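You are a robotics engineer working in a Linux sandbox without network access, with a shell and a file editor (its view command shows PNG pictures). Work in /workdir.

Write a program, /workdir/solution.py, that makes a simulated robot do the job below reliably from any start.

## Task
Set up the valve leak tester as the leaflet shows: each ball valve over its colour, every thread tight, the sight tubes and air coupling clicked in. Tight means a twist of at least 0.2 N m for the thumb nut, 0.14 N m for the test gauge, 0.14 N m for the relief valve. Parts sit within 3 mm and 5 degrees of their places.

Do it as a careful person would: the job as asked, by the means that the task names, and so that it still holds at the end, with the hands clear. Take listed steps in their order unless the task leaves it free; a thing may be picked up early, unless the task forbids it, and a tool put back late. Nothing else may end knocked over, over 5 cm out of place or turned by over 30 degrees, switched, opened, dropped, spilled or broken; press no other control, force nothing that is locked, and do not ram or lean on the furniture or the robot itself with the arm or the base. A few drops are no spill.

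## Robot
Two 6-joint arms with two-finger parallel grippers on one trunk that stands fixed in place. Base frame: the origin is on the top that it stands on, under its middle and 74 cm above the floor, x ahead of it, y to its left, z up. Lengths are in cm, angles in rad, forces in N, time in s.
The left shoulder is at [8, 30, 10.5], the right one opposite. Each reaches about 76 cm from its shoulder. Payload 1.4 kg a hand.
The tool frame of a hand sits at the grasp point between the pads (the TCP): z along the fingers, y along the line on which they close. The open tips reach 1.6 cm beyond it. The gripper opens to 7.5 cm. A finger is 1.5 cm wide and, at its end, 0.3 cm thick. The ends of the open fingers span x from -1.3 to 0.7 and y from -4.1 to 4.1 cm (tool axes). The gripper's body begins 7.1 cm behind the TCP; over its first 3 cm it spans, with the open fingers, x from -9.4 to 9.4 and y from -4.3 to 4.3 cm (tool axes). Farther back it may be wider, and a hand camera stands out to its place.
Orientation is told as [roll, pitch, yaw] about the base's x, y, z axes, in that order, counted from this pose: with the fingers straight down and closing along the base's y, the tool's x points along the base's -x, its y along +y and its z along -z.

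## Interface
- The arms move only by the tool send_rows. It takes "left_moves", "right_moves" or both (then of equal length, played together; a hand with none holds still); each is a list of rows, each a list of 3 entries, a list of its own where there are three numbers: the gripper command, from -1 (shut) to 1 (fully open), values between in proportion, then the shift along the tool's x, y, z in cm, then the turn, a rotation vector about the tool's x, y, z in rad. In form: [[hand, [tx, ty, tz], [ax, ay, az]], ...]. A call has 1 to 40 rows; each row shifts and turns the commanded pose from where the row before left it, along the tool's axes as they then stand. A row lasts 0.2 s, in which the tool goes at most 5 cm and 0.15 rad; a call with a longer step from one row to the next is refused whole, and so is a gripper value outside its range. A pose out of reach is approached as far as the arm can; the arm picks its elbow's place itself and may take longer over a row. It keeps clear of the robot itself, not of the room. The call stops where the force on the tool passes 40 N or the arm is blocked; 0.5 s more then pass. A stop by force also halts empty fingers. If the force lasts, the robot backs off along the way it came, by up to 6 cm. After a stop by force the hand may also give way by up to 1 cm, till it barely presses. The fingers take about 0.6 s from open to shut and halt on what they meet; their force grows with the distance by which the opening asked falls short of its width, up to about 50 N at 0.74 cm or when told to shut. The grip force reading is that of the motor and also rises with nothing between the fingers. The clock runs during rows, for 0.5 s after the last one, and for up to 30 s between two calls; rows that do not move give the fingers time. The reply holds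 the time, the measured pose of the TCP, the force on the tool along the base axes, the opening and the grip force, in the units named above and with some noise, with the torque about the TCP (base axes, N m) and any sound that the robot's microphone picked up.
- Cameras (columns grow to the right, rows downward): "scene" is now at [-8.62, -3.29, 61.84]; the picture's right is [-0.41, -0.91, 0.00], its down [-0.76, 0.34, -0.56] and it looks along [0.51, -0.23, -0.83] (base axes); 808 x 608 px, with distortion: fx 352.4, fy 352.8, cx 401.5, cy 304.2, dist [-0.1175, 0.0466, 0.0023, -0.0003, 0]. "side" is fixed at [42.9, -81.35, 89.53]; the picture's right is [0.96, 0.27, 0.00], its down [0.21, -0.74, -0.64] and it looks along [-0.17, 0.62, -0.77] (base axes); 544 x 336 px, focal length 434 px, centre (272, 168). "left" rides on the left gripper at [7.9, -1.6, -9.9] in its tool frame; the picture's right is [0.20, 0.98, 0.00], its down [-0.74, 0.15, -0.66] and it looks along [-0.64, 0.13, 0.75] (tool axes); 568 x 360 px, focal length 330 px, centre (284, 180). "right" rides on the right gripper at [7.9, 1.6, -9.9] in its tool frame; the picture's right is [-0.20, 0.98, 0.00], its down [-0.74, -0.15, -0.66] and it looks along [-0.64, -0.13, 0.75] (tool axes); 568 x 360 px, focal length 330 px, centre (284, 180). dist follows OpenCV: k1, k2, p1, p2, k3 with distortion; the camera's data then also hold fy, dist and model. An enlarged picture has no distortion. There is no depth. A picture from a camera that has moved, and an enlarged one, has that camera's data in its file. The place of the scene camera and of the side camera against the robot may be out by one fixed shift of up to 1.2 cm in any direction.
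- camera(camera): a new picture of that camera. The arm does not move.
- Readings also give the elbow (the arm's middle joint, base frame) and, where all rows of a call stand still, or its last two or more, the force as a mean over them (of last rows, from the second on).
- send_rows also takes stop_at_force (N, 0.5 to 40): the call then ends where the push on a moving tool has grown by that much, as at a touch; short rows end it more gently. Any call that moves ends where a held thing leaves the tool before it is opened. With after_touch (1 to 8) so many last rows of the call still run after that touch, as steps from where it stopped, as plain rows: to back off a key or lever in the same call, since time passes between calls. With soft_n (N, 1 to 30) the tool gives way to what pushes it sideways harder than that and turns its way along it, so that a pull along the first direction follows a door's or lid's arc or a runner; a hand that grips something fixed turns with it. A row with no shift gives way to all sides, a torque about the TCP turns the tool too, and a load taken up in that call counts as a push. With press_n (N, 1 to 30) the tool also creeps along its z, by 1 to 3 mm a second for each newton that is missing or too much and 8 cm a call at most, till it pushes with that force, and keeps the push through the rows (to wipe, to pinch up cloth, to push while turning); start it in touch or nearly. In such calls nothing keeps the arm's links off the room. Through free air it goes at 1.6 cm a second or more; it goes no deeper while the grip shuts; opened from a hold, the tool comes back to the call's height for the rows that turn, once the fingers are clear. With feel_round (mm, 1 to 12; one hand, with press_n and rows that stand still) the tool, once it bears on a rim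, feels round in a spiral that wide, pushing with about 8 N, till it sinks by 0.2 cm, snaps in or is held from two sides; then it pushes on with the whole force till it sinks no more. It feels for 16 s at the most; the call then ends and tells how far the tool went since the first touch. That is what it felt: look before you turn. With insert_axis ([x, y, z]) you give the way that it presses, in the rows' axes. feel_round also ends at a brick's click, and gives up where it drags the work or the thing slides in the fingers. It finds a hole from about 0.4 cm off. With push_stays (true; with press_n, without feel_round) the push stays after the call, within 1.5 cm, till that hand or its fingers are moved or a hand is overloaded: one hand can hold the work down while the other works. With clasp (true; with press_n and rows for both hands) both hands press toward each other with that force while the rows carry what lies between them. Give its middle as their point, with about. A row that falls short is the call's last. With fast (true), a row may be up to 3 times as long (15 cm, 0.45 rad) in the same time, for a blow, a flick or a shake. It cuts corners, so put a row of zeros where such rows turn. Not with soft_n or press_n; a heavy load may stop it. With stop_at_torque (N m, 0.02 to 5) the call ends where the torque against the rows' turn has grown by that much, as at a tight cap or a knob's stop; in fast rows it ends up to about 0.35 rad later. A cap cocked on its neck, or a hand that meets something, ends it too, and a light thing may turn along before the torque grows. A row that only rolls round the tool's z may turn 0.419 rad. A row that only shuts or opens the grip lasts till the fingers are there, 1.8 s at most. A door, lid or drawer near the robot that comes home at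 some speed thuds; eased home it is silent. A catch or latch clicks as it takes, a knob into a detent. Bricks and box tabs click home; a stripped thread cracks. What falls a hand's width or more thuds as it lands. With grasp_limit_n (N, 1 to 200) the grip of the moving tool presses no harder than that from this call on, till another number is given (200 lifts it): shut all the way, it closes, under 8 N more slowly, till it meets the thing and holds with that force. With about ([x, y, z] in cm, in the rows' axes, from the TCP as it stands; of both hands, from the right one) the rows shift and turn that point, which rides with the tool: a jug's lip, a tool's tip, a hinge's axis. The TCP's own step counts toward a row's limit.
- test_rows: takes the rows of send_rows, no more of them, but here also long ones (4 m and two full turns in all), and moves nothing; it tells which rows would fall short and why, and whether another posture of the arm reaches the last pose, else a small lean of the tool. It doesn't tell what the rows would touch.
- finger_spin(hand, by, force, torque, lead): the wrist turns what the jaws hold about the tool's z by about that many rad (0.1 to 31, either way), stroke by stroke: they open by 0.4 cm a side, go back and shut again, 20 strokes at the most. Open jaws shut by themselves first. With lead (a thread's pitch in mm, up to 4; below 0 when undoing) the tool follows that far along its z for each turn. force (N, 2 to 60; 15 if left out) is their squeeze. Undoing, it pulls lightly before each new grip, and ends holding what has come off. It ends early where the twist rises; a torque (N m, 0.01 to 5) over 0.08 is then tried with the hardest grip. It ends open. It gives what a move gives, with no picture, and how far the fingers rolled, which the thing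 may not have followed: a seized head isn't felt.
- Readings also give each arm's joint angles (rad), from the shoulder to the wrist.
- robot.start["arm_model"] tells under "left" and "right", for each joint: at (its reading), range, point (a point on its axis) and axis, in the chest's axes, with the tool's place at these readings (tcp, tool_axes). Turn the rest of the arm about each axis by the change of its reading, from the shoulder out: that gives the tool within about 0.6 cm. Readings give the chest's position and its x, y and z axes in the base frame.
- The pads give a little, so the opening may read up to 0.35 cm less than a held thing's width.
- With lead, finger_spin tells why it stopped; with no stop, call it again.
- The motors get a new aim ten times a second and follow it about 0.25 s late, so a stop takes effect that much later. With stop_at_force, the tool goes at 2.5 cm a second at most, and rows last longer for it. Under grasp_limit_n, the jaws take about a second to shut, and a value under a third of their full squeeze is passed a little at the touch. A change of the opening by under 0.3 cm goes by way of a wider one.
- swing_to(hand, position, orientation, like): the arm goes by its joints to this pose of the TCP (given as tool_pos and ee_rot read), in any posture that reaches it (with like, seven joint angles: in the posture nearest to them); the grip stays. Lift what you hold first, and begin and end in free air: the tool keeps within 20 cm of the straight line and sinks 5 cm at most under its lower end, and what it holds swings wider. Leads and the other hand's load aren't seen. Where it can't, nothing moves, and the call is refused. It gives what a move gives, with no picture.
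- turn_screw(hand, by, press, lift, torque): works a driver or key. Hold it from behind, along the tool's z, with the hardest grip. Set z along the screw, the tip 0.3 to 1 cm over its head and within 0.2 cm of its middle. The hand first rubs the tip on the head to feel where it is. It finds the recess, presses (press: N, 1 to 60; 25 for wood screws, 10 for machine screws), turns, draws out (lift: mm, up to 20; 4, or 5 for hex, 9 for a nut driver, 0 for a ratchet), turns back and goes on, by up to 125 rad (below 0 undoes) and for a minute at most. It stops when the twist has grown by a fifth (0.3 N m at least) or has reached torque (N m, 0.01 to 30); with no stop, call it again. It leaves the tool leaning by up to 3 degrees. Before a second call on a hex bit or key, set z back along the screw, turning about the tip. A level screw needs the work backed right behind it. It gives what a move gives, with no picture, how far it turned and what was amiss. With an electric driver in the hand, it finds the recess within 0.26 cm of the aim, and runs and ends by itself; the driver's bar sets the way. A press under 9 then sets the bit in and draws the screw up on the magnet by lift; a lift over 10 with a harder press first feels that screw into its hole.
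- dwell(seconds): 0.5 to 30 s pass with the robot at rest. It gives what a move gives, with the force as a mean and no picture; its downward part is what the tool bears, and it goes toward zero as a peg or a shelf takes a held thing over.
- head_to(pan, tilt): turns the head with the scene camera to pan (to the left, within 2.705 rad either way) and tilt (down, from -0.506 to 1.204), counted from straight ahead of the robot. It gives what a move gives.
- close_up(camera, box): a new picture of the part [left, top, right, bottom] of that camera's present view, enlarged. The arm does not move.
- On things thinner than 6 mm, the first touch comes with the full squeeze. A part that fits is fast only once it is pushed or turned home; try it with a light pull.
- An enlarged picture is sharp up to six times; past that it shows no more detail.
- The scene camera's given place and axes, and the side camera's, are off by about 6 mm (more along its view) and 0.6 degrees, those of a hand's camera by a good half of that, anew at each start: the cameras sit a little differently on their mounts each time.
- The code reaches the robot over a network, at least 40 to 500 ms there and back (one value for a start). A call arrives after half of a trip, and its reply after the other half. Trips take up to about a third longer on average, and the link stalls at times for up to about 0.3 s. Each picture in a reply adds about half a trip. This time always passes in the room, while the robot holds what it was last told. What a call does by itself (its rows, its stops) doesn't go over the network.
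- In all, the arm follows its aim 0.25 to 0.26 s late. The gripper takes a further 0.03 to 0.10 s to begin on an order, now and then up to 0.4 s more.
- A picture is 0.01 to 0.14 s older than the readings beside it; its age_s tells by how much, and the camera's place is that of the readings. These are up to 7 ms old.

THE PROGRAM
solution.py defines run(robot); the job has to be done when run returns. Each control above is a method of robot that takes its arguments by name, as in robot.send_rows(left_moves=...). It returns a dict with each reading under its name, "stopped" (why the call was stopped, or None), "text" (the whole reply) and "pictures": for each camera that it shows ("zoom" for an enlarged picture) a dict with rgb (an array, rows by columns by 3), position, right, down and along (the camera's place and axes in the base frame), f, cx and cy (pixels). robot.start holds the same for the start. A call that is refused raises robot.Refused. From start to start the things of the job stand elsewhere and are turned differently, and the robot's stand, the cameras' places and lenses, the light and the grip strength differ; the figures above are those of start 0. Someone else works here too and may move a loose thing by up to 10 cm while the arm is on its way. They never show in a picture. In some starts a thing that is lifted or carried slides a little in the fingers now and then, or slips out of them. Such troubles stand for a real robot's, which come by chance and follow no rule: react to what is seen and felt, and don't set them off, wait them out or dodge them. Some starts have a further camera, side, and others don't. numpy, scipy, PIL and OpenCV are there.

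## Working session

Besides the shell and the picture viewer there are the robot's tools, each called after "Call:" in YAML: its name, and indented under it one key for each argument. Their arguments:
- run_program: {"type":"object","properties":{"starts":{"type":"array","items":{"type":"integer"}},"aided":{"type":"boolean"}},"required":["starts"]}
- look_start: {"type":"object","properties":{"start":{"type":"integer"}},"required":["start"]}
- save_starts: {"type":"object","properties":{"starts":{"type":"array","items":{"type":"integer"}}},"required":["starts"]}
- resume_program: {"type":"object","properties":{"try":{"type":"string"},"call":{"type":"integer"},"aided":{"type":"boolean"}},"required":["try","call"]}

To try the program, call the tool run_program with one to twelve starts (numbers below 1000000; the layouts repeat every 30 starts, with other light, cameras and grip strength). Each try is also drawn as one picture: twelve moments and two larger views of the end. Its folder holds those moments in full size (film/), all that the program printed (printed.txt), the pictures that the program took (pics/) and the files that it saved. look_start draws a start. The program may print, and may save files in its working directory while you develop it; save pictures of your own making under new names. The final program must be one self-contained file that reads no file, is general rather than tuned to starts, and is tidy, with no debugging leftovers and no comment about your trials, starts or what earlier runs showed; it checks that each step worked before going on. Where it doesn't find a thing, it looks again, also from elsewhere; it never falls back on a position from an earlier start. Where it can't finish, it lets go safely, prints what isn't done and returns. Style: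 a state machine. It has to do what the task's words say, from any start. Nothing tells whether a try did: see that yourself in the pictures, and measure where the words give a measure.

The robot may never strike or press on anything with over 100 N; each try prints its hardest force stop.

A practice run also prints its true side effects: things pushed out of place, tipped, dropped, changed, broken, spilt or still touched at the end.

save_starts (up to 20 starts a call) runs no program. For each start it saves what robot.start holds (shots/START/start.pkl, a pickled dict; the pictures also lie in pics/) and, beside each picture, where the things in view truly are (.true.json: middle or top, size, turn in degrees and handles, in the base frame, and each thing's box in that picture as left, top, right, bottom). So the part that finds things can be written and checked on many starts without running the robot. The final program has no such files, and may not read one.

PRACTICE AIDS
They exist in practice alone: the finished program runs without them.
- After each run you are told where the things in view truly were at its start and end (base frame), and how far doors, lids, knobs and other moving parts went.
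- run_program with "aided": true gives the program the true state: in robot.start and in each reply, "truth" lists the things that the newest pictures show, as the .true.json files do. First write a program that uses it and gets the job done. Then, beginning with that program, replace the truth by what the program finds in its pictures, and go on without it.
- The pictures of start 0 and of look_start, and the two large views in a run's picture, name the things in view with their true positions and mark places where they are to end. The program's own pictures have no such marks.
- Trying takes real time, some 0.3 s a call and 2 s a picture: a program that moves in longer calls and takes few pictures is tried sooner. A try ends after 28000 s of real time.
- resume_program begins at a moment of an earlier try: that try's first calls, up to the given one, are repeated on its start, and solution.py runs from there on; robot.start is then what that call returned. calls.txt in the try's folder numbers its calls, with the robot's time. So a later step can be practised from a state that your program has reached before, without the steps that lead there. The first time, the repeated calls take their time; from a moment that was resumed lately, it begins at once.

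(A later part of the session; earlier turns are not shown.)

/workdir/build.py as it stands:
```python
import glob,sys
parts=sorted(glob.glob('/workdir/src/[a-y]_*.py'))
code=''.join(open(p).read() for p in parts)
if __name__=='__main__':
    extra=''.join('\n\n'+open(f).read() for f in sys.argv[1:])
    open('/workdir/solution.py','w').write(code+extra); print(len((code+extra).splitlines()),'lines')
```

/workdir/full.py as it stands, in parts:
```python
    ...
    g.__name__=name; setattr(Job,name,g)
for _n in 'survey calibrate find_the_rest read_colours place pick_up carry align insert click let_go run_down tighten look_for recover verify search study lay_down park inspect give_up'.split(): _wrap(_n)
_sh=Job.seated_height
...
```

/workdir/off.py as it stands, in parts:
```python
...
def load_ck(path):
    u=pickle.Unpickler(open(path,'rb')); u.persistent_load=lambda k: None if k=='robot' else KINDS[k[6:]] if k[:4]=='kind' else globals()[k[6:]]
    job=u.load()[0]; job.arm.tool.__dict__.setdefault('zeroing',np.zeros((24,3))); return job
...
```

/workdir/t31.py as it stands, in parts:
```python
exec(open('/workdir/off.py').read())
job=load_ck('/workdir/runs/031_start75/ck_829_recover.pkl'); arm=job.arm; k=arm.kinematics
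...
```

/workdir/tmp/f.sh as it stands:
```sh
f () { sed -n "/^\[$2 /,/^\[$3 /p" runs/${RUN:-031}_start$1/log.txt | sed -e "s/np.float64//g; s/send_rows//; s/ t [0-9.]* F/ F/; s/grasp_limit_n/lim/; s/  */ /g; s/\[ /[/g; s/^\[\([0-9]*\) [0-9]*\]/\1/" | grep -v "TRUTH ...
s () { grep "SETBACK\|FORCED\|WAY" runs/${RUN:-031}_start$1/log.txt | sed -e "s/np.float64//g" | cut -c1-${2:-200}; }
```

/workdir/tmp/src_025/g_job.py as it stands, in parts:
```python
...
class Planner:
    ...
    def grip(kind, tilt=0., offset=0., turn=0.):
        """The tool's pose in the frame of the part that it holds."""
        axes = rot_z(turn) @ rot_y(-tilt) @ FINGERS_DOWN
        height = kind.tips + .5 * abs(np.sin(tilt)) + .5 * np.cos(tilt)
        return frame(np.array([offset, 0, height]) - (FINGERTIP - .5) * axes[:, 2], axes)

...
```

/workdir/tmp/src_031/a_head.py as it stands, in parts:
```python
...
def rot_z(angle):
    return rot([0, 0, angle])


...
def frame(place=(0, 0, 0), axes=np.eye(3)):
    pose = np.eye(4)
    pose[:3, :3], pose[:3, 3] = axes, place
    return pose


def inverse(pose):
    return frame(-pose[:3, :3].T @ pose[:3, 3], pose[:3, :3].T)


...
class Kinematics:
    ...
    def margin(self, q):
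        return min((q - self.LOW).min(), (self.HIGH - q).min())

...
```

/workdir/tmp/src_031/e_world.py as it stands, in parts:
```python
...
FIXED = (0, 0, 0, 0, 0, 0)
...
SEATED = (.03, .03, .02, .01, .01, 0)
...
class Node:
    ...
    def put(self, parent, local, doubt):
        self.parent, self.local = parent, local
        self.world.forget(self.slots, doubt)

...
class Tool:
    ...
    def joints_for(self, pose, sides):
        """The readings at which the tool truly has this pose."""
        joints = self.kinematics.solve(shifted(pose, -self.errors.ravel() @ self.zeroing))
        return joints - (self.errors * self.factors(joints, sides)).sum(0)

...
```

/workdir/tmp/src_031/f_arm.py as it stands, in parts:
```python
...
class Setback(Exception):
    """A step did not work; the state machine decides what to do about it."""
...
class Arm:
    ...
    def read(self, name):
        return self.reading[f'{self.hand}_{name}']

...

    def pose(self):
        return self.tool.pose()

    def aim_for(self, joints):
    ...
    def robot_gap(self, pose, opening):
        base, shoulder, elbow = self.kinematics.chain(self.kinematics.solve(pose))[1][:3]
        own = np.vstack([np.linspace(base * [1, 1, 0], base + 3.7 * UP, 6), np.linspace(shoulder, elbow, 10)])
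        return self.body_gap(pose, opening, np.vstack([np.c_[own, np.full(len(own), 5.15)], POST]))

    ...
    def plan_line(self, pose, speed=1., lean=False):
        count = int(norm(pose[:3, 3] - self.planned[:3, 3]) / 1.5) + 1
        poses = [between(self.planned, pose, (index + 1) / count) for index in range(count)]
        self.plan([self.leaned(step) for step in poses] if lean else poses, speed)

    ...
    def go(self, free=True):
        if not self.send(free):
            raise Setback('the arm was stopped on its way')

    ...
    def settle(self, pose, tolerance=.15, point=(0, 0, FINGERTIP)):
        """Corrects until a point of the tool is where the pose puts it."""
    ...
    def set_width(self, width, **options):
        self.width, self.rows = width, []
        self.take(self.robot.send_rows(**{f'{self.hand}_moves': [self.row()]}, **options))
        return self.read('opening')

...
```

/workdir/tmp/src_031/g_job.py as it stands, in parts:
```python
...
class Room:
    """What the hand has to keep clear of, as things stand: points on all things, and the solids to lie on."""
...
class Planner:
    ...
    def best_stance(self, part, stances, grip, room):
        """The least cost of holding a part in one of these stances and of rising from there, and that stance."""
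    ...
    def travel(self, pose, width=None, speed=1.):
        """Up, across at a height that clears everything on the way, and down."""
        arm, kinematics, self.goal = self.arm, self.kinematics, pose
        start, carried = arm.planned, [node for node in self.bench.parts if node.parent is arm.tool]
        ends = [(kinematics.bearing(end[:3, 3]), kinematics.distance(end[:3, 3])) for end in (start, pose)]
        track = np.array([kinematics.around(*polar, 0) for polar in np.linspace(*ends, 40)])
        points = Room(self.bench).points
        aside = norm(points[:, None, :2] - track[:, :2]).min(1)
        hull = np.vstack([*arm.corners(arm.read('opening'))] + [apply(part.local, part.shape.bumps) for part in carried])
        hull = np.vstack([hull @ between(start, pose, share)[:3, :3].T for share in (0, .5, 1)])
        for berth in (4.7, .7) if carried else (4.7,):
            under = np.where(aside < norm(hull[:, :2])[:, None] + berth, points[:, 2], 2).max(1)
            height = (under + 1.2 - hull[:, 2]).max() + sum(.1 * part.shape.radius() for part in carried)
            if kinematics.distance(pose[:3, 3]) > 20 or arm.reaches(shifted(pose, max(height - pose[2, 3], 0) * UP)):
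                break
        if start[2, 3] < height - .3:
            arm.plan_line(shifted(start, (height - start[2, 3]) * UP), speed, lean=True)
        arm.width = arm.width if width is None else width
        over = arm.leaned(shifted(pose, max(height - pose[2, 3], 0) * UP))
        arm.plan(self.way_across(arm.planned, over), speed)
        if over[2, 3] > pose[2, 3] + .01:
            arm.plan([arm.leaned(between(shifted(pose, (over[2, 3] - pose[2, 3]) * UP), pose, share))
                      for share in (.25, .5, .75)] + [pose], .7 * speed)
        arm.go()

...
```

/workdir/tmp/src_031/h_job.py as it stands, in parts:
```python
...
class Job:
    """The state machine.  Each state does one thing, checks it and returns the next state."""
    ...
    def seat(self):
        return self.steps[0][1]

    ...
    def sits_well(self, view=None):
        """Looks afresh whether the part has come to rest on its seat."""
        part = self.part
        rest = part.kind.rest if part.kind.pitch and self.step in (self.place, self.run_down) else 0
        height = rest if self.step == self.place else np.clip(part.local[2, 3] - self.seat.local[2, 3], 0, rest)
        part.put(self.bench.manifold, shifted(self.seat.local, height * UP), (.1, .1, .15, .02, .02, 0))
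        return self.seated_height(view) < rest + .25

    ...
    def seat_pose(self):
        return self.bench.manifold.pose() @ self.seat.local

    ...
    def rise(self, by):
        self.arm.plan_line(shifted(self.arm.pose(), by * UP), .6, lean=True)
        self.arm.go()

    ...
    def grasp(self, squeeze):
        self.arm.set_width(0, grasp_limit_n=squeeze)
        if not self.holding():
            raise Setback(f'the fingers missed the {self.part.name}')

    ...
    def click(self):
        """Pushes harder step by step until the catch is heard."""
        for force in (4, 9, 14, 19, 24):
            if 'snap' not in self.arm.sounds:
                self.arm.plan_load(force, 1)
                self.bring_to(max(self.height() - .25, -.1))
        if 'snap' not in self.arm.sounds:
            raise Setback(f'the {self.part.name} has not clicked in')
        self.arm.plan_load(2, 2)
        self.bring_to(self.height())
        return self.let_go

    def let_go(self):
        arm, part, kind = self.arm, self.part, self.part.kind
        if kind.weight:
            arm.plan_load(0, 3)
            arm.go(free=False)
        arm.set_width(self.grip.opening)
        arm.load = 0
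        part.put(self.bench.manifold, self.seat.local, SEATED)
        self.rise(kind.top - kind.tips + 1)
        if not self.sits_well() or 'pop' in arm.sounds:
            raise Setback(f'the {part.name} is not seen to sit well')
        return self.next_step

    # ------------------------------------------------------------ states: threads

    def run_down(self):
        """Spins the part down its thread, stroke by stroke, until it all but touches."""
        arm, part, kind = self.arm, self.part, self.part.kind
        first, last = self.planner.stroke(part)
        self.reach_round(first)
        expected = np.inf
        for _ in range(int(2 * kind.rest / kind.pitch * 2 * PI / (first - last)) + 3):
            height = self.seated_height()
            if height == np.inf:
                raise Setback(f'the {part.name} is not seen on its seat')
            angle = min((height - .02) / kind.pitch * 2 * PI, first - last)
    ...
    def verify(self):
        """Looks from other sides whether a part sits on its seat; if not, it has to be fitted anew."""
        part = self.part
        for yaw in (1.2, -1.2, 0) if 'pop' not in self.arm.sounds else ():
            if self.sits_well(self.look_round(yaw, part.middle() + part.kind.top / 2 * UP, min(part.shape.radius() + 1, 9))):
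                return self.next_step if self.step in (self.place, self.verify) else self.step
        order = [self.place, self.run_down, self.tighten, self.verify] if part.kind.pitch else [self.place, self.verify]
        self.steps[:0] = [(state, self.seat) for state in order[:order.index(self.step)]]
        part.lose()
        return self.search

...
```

```bash
cd /workdir; python3 - <<'E'
p='src/g_job.py'; s=open(p).read()
old="""        arm.width = arm.width if width is None else width
"""
new="""        if width is not None and width < arm.width - 1:
            arm.go()
            arm.set_width(width)
        arm.width = arm.width if width is None else width
"""
assert old in s; s=s.replace(old,new); open(p,'w').write(s)
p='src/f_arm.py'; s=open(p).read()
old="""    def pose(self):
        return self.tool.pose()
"""
new="""    def last_heard(self):
        \"\"\"Whether a catch has last been heard to take ('snap') or to let go ('pop').\"\"\"
        heard = [sound for sound in ('snap', 'pop') if sound in self.sounds]
        return max(heard, key=self.sounds.rfind, default=None)

"""+old
assert old in s; s=s.replace(old,new); open(p,'w').write(s)
p='src/h_job.py'; s=open(p).read()
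s=s.replace("if 'snap' not in self.arm.sounds:","if self.arm.last_heard() != 'snap':")
old="""        arm.load = 0
        part.put(self.bench.manifold, self.seat.local, SEATED)
        self.rise(kind.top - kind.tips + 1)
        if not self.sits_well() or 'pop' in arm.sounds:
            raise Setback(f'the {part.name} is not seen to sit well')
        return self.next_step
"""
new="""        arm.load = 0
        if kind.clicks and arm.last_heard() == 'pop':
            return self.click_again
        part.put(self.bench.manifold, self.seat.local, SEATED)
        self.rise(kind.top - kind.tips + 1)
        if not self.sits_well() or arm.last_heard() == 'pop':
            raise Setback(f'the {part.name} is not seen to sit well')
        return self.next_step

    def click_again(self):
        \"\"\"The catch has let go as the fingers opened: takes the part where it stands and turns it a little.\"\"\"
        self.setbacks += .5
        self.grasp(self.part.kind.squeeze)
        turned = [(0, self.seat_pose() @ self.stance @ frame(axes=rot_z(turn))) for turn in (.2, -.2)]
        cost, stance = self.planner.best_stance(self.part, turned, self.grip, Room(self.bench))
        if cost < 20:
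            self.stance = inverse(self.seat_pose()) @ stance
        return self.click
"""
assert old in s; s=s.replace(old,new)
old="if 'pop' not in self.arm.sounds else ()"
assert old in s; s=s.replace(old,"if self.arm.last_heard() != 'pop' else ()")
open(p,'w').write(s)
E
grep -h "heard" runs/0[23]*/log.txt | sed 's/.*heard/heard/; s/stops so far.*//' | sort | uniq -c | sort -rn | head -20
sed -i 's/ click let_go / click click_again let_go /' full.py
cat > exp6.py <<'E'
RESUME=('/workdir/runs/031_start75/ck_816_recover.pkl','trial')
def trial(self):
    arm,part=self.arm,self.part
    part.local=part.local@self.stance
    arm.plan_line(part.pose()@self.grip.pose,.5); arm.go(); arm.settle(part.pose()@self.grip.pose,.15)
    part.put(arm.tool,inverse(arm.pose())@part.pose(),FIXED); self.catches=[]
    return self.click_again
Job.trial=trial
E
python3 build.py dev.py full.py exp6.py
```

```text
    329 heard: snap
    124 heard: snap 
    123 heard: pop 
     57 heard: pop
      3 heard: thud
      1 heard: snap, pop 
      1 heard: snap [('ball v', [15.7, 28.7, 2.8], 56.0, 0), ('sight ', [15.7, 28.6, 6.5], 175.0, 0)]
      1 heard: pop [('ball v', [15.7, 28.7, 2.8], 56.0, 0), ('sight ', [15.7, 28.6, 6.4], 175.0, 0)]
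2422 lines
```

Call:
resume_program:
  try: "031_start75"
  call: 816
  aided: true

```text
start 75: the program ran to its end; ended at 1556 s after 35 calls; force stops 0; side effects: none; picture: runs/035_start75/film.png
truly, at the start (base frame, cm): ball valve middle [10.7, 64.4, 2.3], turned 174.0 degrees; ball valve middle [15.7, 68.5, 2.3], turned 174.0 degrees; ball valve middle [14.8, 59.4, 2.3], turned 174.0 degrees; ball valve middle [11.1, 69.0, 2.3], turned 174.0 degrees; ball valve middle [15.3, 63.9, 2.3], turned 174.0 degrees; ball valve middle [10.3, 59.8, 2.3], turned 174.0 degrees; clamp plate middle [32.2, 35.9, 1.8], turned -80.0 degrees; thumb nut middle [30.6, 61.4, 0.8], turned 165.0 degrees; thumb nut middle [25.2, 55.3, 0.8], turned -173.0 degrees; sight tube middle [15.5, 10.1, 3.8], turned 158.0 degrees; sight tube middle [13.8, 5.8, 3.8], turned 158.0 degrees; sight tube middle [12.1, 1.6, 3.8], turned 158.0 degrees; sight tube middle [19.8, 8.4, 3.8], turned 158.0 degrees; sight tube middle [18.0, 4.1, 3.8], turned 158.0 degrees; sight tube middle [16.3, -0.1, 3.8], turned 158.0 degrees; test gauge middle [31.3, 11.7, 2.6], turned -75.0 degrees
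truly, at the end (base frame, cm): ball valve middle [15.7, 28.7, 2.8], turned 56.0 degrees; ball valve middle [15.7, 25.0, 2.8], turned -169.0 degrees; ball valve middle [15.7, 35.8, 2.8], turned 172.0 degrees; ball valve middle [15.7, 32.2, 2.8], turned 34.0 degrees; clamp plate middle [15.7, 34.0, 3.7], turned -90.0 degrees; thumb nut middle [15.7, 20.2, 5.0], turned -17.0 degrees; thumb nut middle [15.7, 47.8, 5.1], turned 79.0 degrees; sight tube middle [15.8, 42.9, 6.5], turned -106.0 degrees; sight tube middle [15.7, 35.7, 6.5], turned -90.0 degrees; sight tube middle [15.7, 28.6, 6.5], turned 175.0 degrees; sight tube middle [15.8, 39.3, 6.5], turned -50.0 degrees; sight tube middle [15.7, 32.1, 6.5], turned 176.0 degrees; sight tube middle [15.7, 24.9, 6.4], turned 153.0 degrees; test gauge middle [22.1, 41.8, 3.8], turned -3.0 degrees; relief valve middle [22.1, 33.0, 3.9], turned -26.0 degrees; air coupling middle [22.1, 25.6, 3.6], turned -39.0 degrees
The leak tester is set up.
```

```bash
cd /workdir; grep -v "fit\|miss" runs/035_start75/log.txt | cut -c1-200 | head -40
```

```text
[817 1502]   send_rows 6  t 1504.100 F [1.2, -1.4, 0.6] M [-0.02, 0.02, 0.01] o 3.170 0.100
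[818 1504]   send_rows 4  t 1505.500 F [-0.3, 1.0, -0.5] M [-0.03, 0.05, -0.02] o 3.170 0.000
[818 1506] STATE click_again sight tube 5
[819 1506]   send_rows 1 {'grasp_limit_n': 30.0} t 1506.900 F [-1.4, 1.2, 0.6] M [0.04, -0.05, 0.03] o 1.880 26.400 heard: snap
[819 1507] STATE click sight tube 5
[820 1507]   send_rows 5  t 1508.500 F [-2.4, -0.4, -0.7] M [0.01, -0.36, -0.02] o 1.880 26.900
[820 1508] OFF 0.077 [ 0.013 -0.06   0.027] lean 0.010 held [0.082 0.003 4.952]
[820 1508] STATE let_go sight tube 5
[821 1508]   send_rows 1  t 1509.500 F [-1.2, -0.7, -0.7] M [0.05, 0.02, 0.02] o 3.170 0.000 heard: pop
[821 1510] STATE click_again sight tube 5
[822 1510]   send_rows 1 {'grasp_limit_n': 30.0} t 1510.800 F [-0.3, 0.1, -0.7] M [0.21, -0.22, -0.04] o 1.880 26.200 heard: snap
[822 1511] STATE click sight tube 5
[823 1511]   send_rows 5  t 1512.400 F [2.5, 0.2, 3.3] M [0.04, 0.18, -0.03] o 1.880 25.700
[823 1512] OFF -0.033 [-0.027 -0.149 -0.027] lean 0.012 held [0.082 0.003 4.952]
[823 1512] STATE let_go sight tube 5
[824 1512]   send_rows 1  t 1513.400 F [1.3, 0.3, 1.2] M [-0.03, 0.05, -0.06] o 3.200 0.000 heard: pop
[824 1513] STATE click_again sight tube 5
[825 1513]   send_rows 1 {'grasp_limit_n': 30.0} t 1514.800 F [0.7, -0.1, 3.4] M [-0.03, -0.03, 0.0] o 1.880 25.500 heard: snap
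[825 1515] STATE click sight tube 5
[826 1515]   send_rows 5  t 1516.400 F [-2.6, -2.2, 2.7] M [-0.01, -0.23, -0.01] o 1.880 25.600
[826 1516] OFF -0.159 [ 0.111 -0.196 -0.131] lean 0.007 held [0.082 0.003 4.952]
[826 1516] STATE let_go sight tube 5
[827 1516]   send_rows 1  t 1517.400 F [-0.1, 0.1, -0.4] M [0.02, 0.03, 0.01] o 3.170 0.100
[828 1517]   send_rows 5  t 1519.000 F [-0.9, -0.3, -2.1] M [-0.02, -0.01, 0.05] o 3.170 0.000
[829 1519] SEATED 0.063 [5.449 0.045 1.563] 0.005
[829 1519] STATE place sight tube 6
[830 1519]   send_rows 18  t 1524.600 F [-0.2, -1.6, 1.2] M [0.03, 0.01, 0.0] o 3.170 0.000
[831 1525] STATE pick_up sight tube 6
[832 1525]   send_rows 7  t 1526.900 F [0.5, -0.3, 1.1] M [0.03, 0.03, 0.05] o 3.170 0.100
[834 1527]   send_rows 1 {'grasp_limit_n': 30.0} t 1528.700 F [-0.5, 1.4, 0.5] M [0.01, -0.02, -0.01] o 1.880 25.800
[835 1529]   send_rows 7  t 1530.600 F [-0.7, 0.9, -2.4] M [-0.05, 0.02, -0.02] o 1.880 26.100
[836 1531] STATE carry sight tube 6
[837 1531]   send_rows 17  t 1535.400 F [0.8, -0.3, 2.2] M [0.03, 0.04, 0.01] o 1.880 25.600
[838 1535] STATE align sight tube 6
[839 1535]   send_rows 4  t 1537.800 F [1.7, 0.3, 1.5] M [-0.01, 0.01, -0.06] o 1.880 25.900
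[839 1538] OFF 1.700 [-0.127 -0.07   1.665] lean 0.009 held [-0.001 -0.041  4.828]
[841 1538]   send_rows 4  t 1540.100 F [-0.8, -0.8, 0.9] M [0.07, 0.03, 0.02] o 1.880 25.700
[841 1540] STATE insert sight tube 6
[842 1540]   send_rows 4  t 1541.500 F [1.7, -0.1, 1.1] M [-0.02, 0.06, -0.04] o 1.880 26.200
[842 1542] OFF 0.877 [-0.004  0.041  0.949] lean 0.005 held [ 0.003 -0.045  4.815]
```

```bash
cd /workdir; cat > t30.py <<'E'
exec(open('/workdir/off.py').read())
job=load_ck('/workdir/runs/031_start75/ck_816_recover.pkl'); arm=job.arm; part=job.part
part.put(arm.tool,inverse(arm.pose())@part.pose(),FIXED)
for turn in (-.4,-.2,-.1,0,.1,.2,.4):
    st=job.seat_pose()@job.stance@frame(axes=rot_z(turn)); p=st@job.grip.pose
    print(turn,job.planner.best_stance(part,[(0,st)],job.grip,Room(job.bench))[0],arm.robot_gap(p,job.grip.opening),arm.kinematics.margin(arm.tool.joints_for(p,np.zeros(6))))
E
python3 t30.py; grep "miss" runs/035_start75/log.txt | head -8 | cut -c1-200
```

```text
-0.4 65.78253375111271 -0.4720851740184049 0.1550627375367335
-0.2 22.639367678668656 0.31995818833669176 0.1726157877806156
-0.1 13.91183309514792 0.7655017295485225 0.18019169438016758
0 7.056691888676072 1.2536852945117927 0.1869797705804701
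0.1 11.14959797003079 0.9203668977312551 0.19299334875176544
0.2 22.286927323989698 0.30352647214469464 0.19824732412766566
0.4 49.02850545099282 -0.6641254627512216 0.2065376163819621
[817 1504]    miss [-0.16  0.12 -0.08] deg [-0.   0.   0.6] lag [-1  3  4 -7  7  8] at [15.6 28.6  9.2]
[818 1506]    miss [ 0.05 -0.07 -0.03] deg [-0.1  0.1 -0.4] lag [ -8   1 -10  -6   9  -3] at [15.8 28.4  9.3]
[820 1508]    miss [ 0.01 -0.07 -0.05] deg [0.1 0.  0. ] lag [ 12   2 -11   8  -7 -15] at [15.8 28.4  9.3]
[823 1512]    miss [-0.02 -0.14  0.01] deg [-0.2  0.1  0. ] lag [-5 -7  9 -7 10  7] at [15.8 28.3  9.2]
[826 1516]    miss [ 0.09 -0.18  0.03] deg [-0.4 -0.4  0.1] lag [ 11   7  -1   9   9 -15] at [15.9 28.3  9.1]
[828 1519]    miss [ 0.01  0.15 -0.09] deg [ 0.2 -0.  -0.2] lag [  7   6 -15   7   4  -8] at [15.9 28.4 12. ]
[830 1525]    miss [-0.24 -0.03 -0.15] deg [0.3 0.2 0. ] lag [-3 11  7 -6 -3  6] at [16.2 -0.3  9.5]
[832 1527]    miss [ 0.2   0.02 -0.08] deg [ 0.1 -0.1 -0. ] lag [ 2 13  8 -5  4 -4] at [16.6 -0.2  6.6]
```

```bash
cd /workdir; . tmp/f.sh; f 69 20 40 330; grep TRUTH runs/031_start69/log.txt | head -1 | cut -c1-600
```

```text
20 22 F [1.4, 4.3, 1.6] M [-0.04, -0.04, -0.07] o 2.010 0.100
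20 miss [-0.08 0.41 0. ] deg [-0.2 0.3 0.4] lag [4 -10 6 5 0 5] at [13.3 51.1 15. ]
21 search 15 nut [(0.92, [37.4, 58.9]), (0.5, [39.5, 60.1])] 0.0s
21 fit 15 nut 1 0.930 rate [0.93 1. 58. ] moved [0.94 0.39 -0.01] 0.1s
22 STATE read_colours 
22 STATE place ball valve 1
23 11 F [0.4, 0.2, 1.2] M [-0.01, 0.06, 0.07] o 2.700 0.000
23 miss [-0.11 -0.25 -0.36] deg [-0.4 0.1 -0.5] lag [-5 16 -5 0 -4 -2] at [23.6 59.9 6.2]
24 fit 17 valve tray 7 0.900 rate [0.9 1. 353. ] moved [-0.19 0.15 0.29] 0.5s
24 STATE pick_up ball valve 1
25 6 F [0.4, 0.1, 1.2] M [-0.04, 0.01, -0.03] o 2.700 0.000
25 miss [-0.16 0.06 -0.25] deg [-0.1 0.1 0.1] lag [2 10 9 -4 5 8] at [23.5 60.2 4.5]
26 fit 18 valve tray 7 0.880 rate [0.88 1. 348. ] moved [-0.16 0.14 0.03] 0.2s
27 1 {'lim': 30.0} F [0.1, -2.2, 1.4] M [-0.02, 0.07, 0.01] o 2.550 30.800
27 SETBACK Setback('the fingers missed the valve') ['pick_up:1983', 'grasp:1876']
27 STATE recover ball valve 1
28 dwell {'seconds': 1} F [-0.3, -0.5, 1.3] M [0.03, 0.06, -0.02] o 2.550 30.400
29 1 F [0.9, 0.3, 0.5] M [0.0, 0.0, -0.04] o 2.730 0.000
30 swing_to F [1.2, 1.5, 2.5] M [-0.03, 0.03, -0.03] o 2.730 0.100
31 5 F [0.1, 0.1, -1.3] M [0.03, -0.06, -0.04] o 2.730 0.100
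31 miss [-0.09 -0.12 0.12] deg [0.1 -0. 0.5] lag [5 -12 -14 8 5 -1] at [23.2 60. 7.4]
31 STATE place ball valve 1
32 7 F [0.2, 0.2, 1.4] M [0.0, 0.01, -0.03] o 2.730 0.000
32 miss [0.11 -0.21 -0.11] deg [-0.2 -0. 0.1] lag [-2 15 5 -5 -3 2] at [28.1 60.6 6.6]
33 fit 19 valve tray 7 0.920 rate [0.92 1. 319. ] moved [0.15 -0.08 -0.02] 0.2s
33 STATE pick_up ball valve 1
34 6 F [0.8, 0.2, 1.4] M [-0.02, 0.02, 0.03] o 2.730 0.100
34 miss [-0.25 0.01 -0.03] deg [-0.1 0.1 -0. ] lag [1 15 7 -6 -7 -5] at [27.9 60.7 4.7]
35 fit 20 valve tray 7 0.900 rate [0.9 1. 315. ] moved [-0.14 0.1 0.01] 0.2s
36 1 {'lim': 30.0} F [-0.9, -2.6, 1.4] M [0.02, -0.03, 0.01] o 1.170 30.700
37 7 F [1.5, 2.9, -2.1] M [0.01, -0.05, 0.01] o 1.170 30.700
37 miss [0.06 0.05 0.07] deg [0.1 -0.1 0.1] lag [1 -18 -7 7 -1 -5] at [27.9 60.7 7.2]
38 fit 21 valve 1 0.860 rate [0.6 0.92 53. ] moved [0. 0. 0.] 0.1s
38 fit 21 valve 1 0.870 rate [0.6 0.92 53. ] moved [0. 0. 0.] 0.1s
38 fit 21 valve 1 0.860 rate [0.86 0.87 53. ] moved [-0.03 -0.03 -0.07] 0.0s
38 fit 21 manifold 1 0.000 rate [0. 1. 0.] moved [0. 0. 0.] 0.0s
38 STATE carry ball valve 1
39 17 F [-0.5, -0.4, 2.2] M [-0.03, -0.01, 0.04] o 1.170 31.600
39 miss [0.07 0.07 -0.09] deg [0. 0.2 -0.7] lag [-2 2 12 -5 3 -2] at [25.7 43. 7.8]
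40 fit 22 valve 1 0.880 rate [0.87 0.92 52. ] moved [0. 0. 0.] 0.1s
[27 58] TRUTH [('ball valve', [23.7, 60.1, 2.3], -174.0, 0), ('ball valve', [27.8, 65.1, 2.3], -174.0, 0), ('ball valve', [28.7, 56.0, 2.3], -174.0, 0), ('ball valve', [23.2, 64.7, 2.3], -174.0, 0), ('ball valve', [28.3, 60.5, 2.3], -174.0, 0), ('ball valve', [24.1, 55.5, 2.3], -174.0, 0), ('clamp plate', [43.1, 31.4, 1.8], -80.0, 0), ('thumb nut', [45.8, 53.5, 0.8], 151.0, 0), ('thumb nut', [38.2, 58.9, 0.8], 164.0, 0), ('sight tube', [15.1, 9.6, 3.8], -167.0, 0), ('sight tube', [16.1, 5.1, 3.8], -167.0, 0), ('sight tube', [17.1, 0.6, 3.8], -167.0, 0), ('sight tube', [19.6, 10.6, 3.8], -167.0
```

```bash
cd /workdir; rm -rf tmp/src_036; cp -r src tmp/src_036; python3 build.py dev.py full.py drop2.py
```

```text
2437 lines
```

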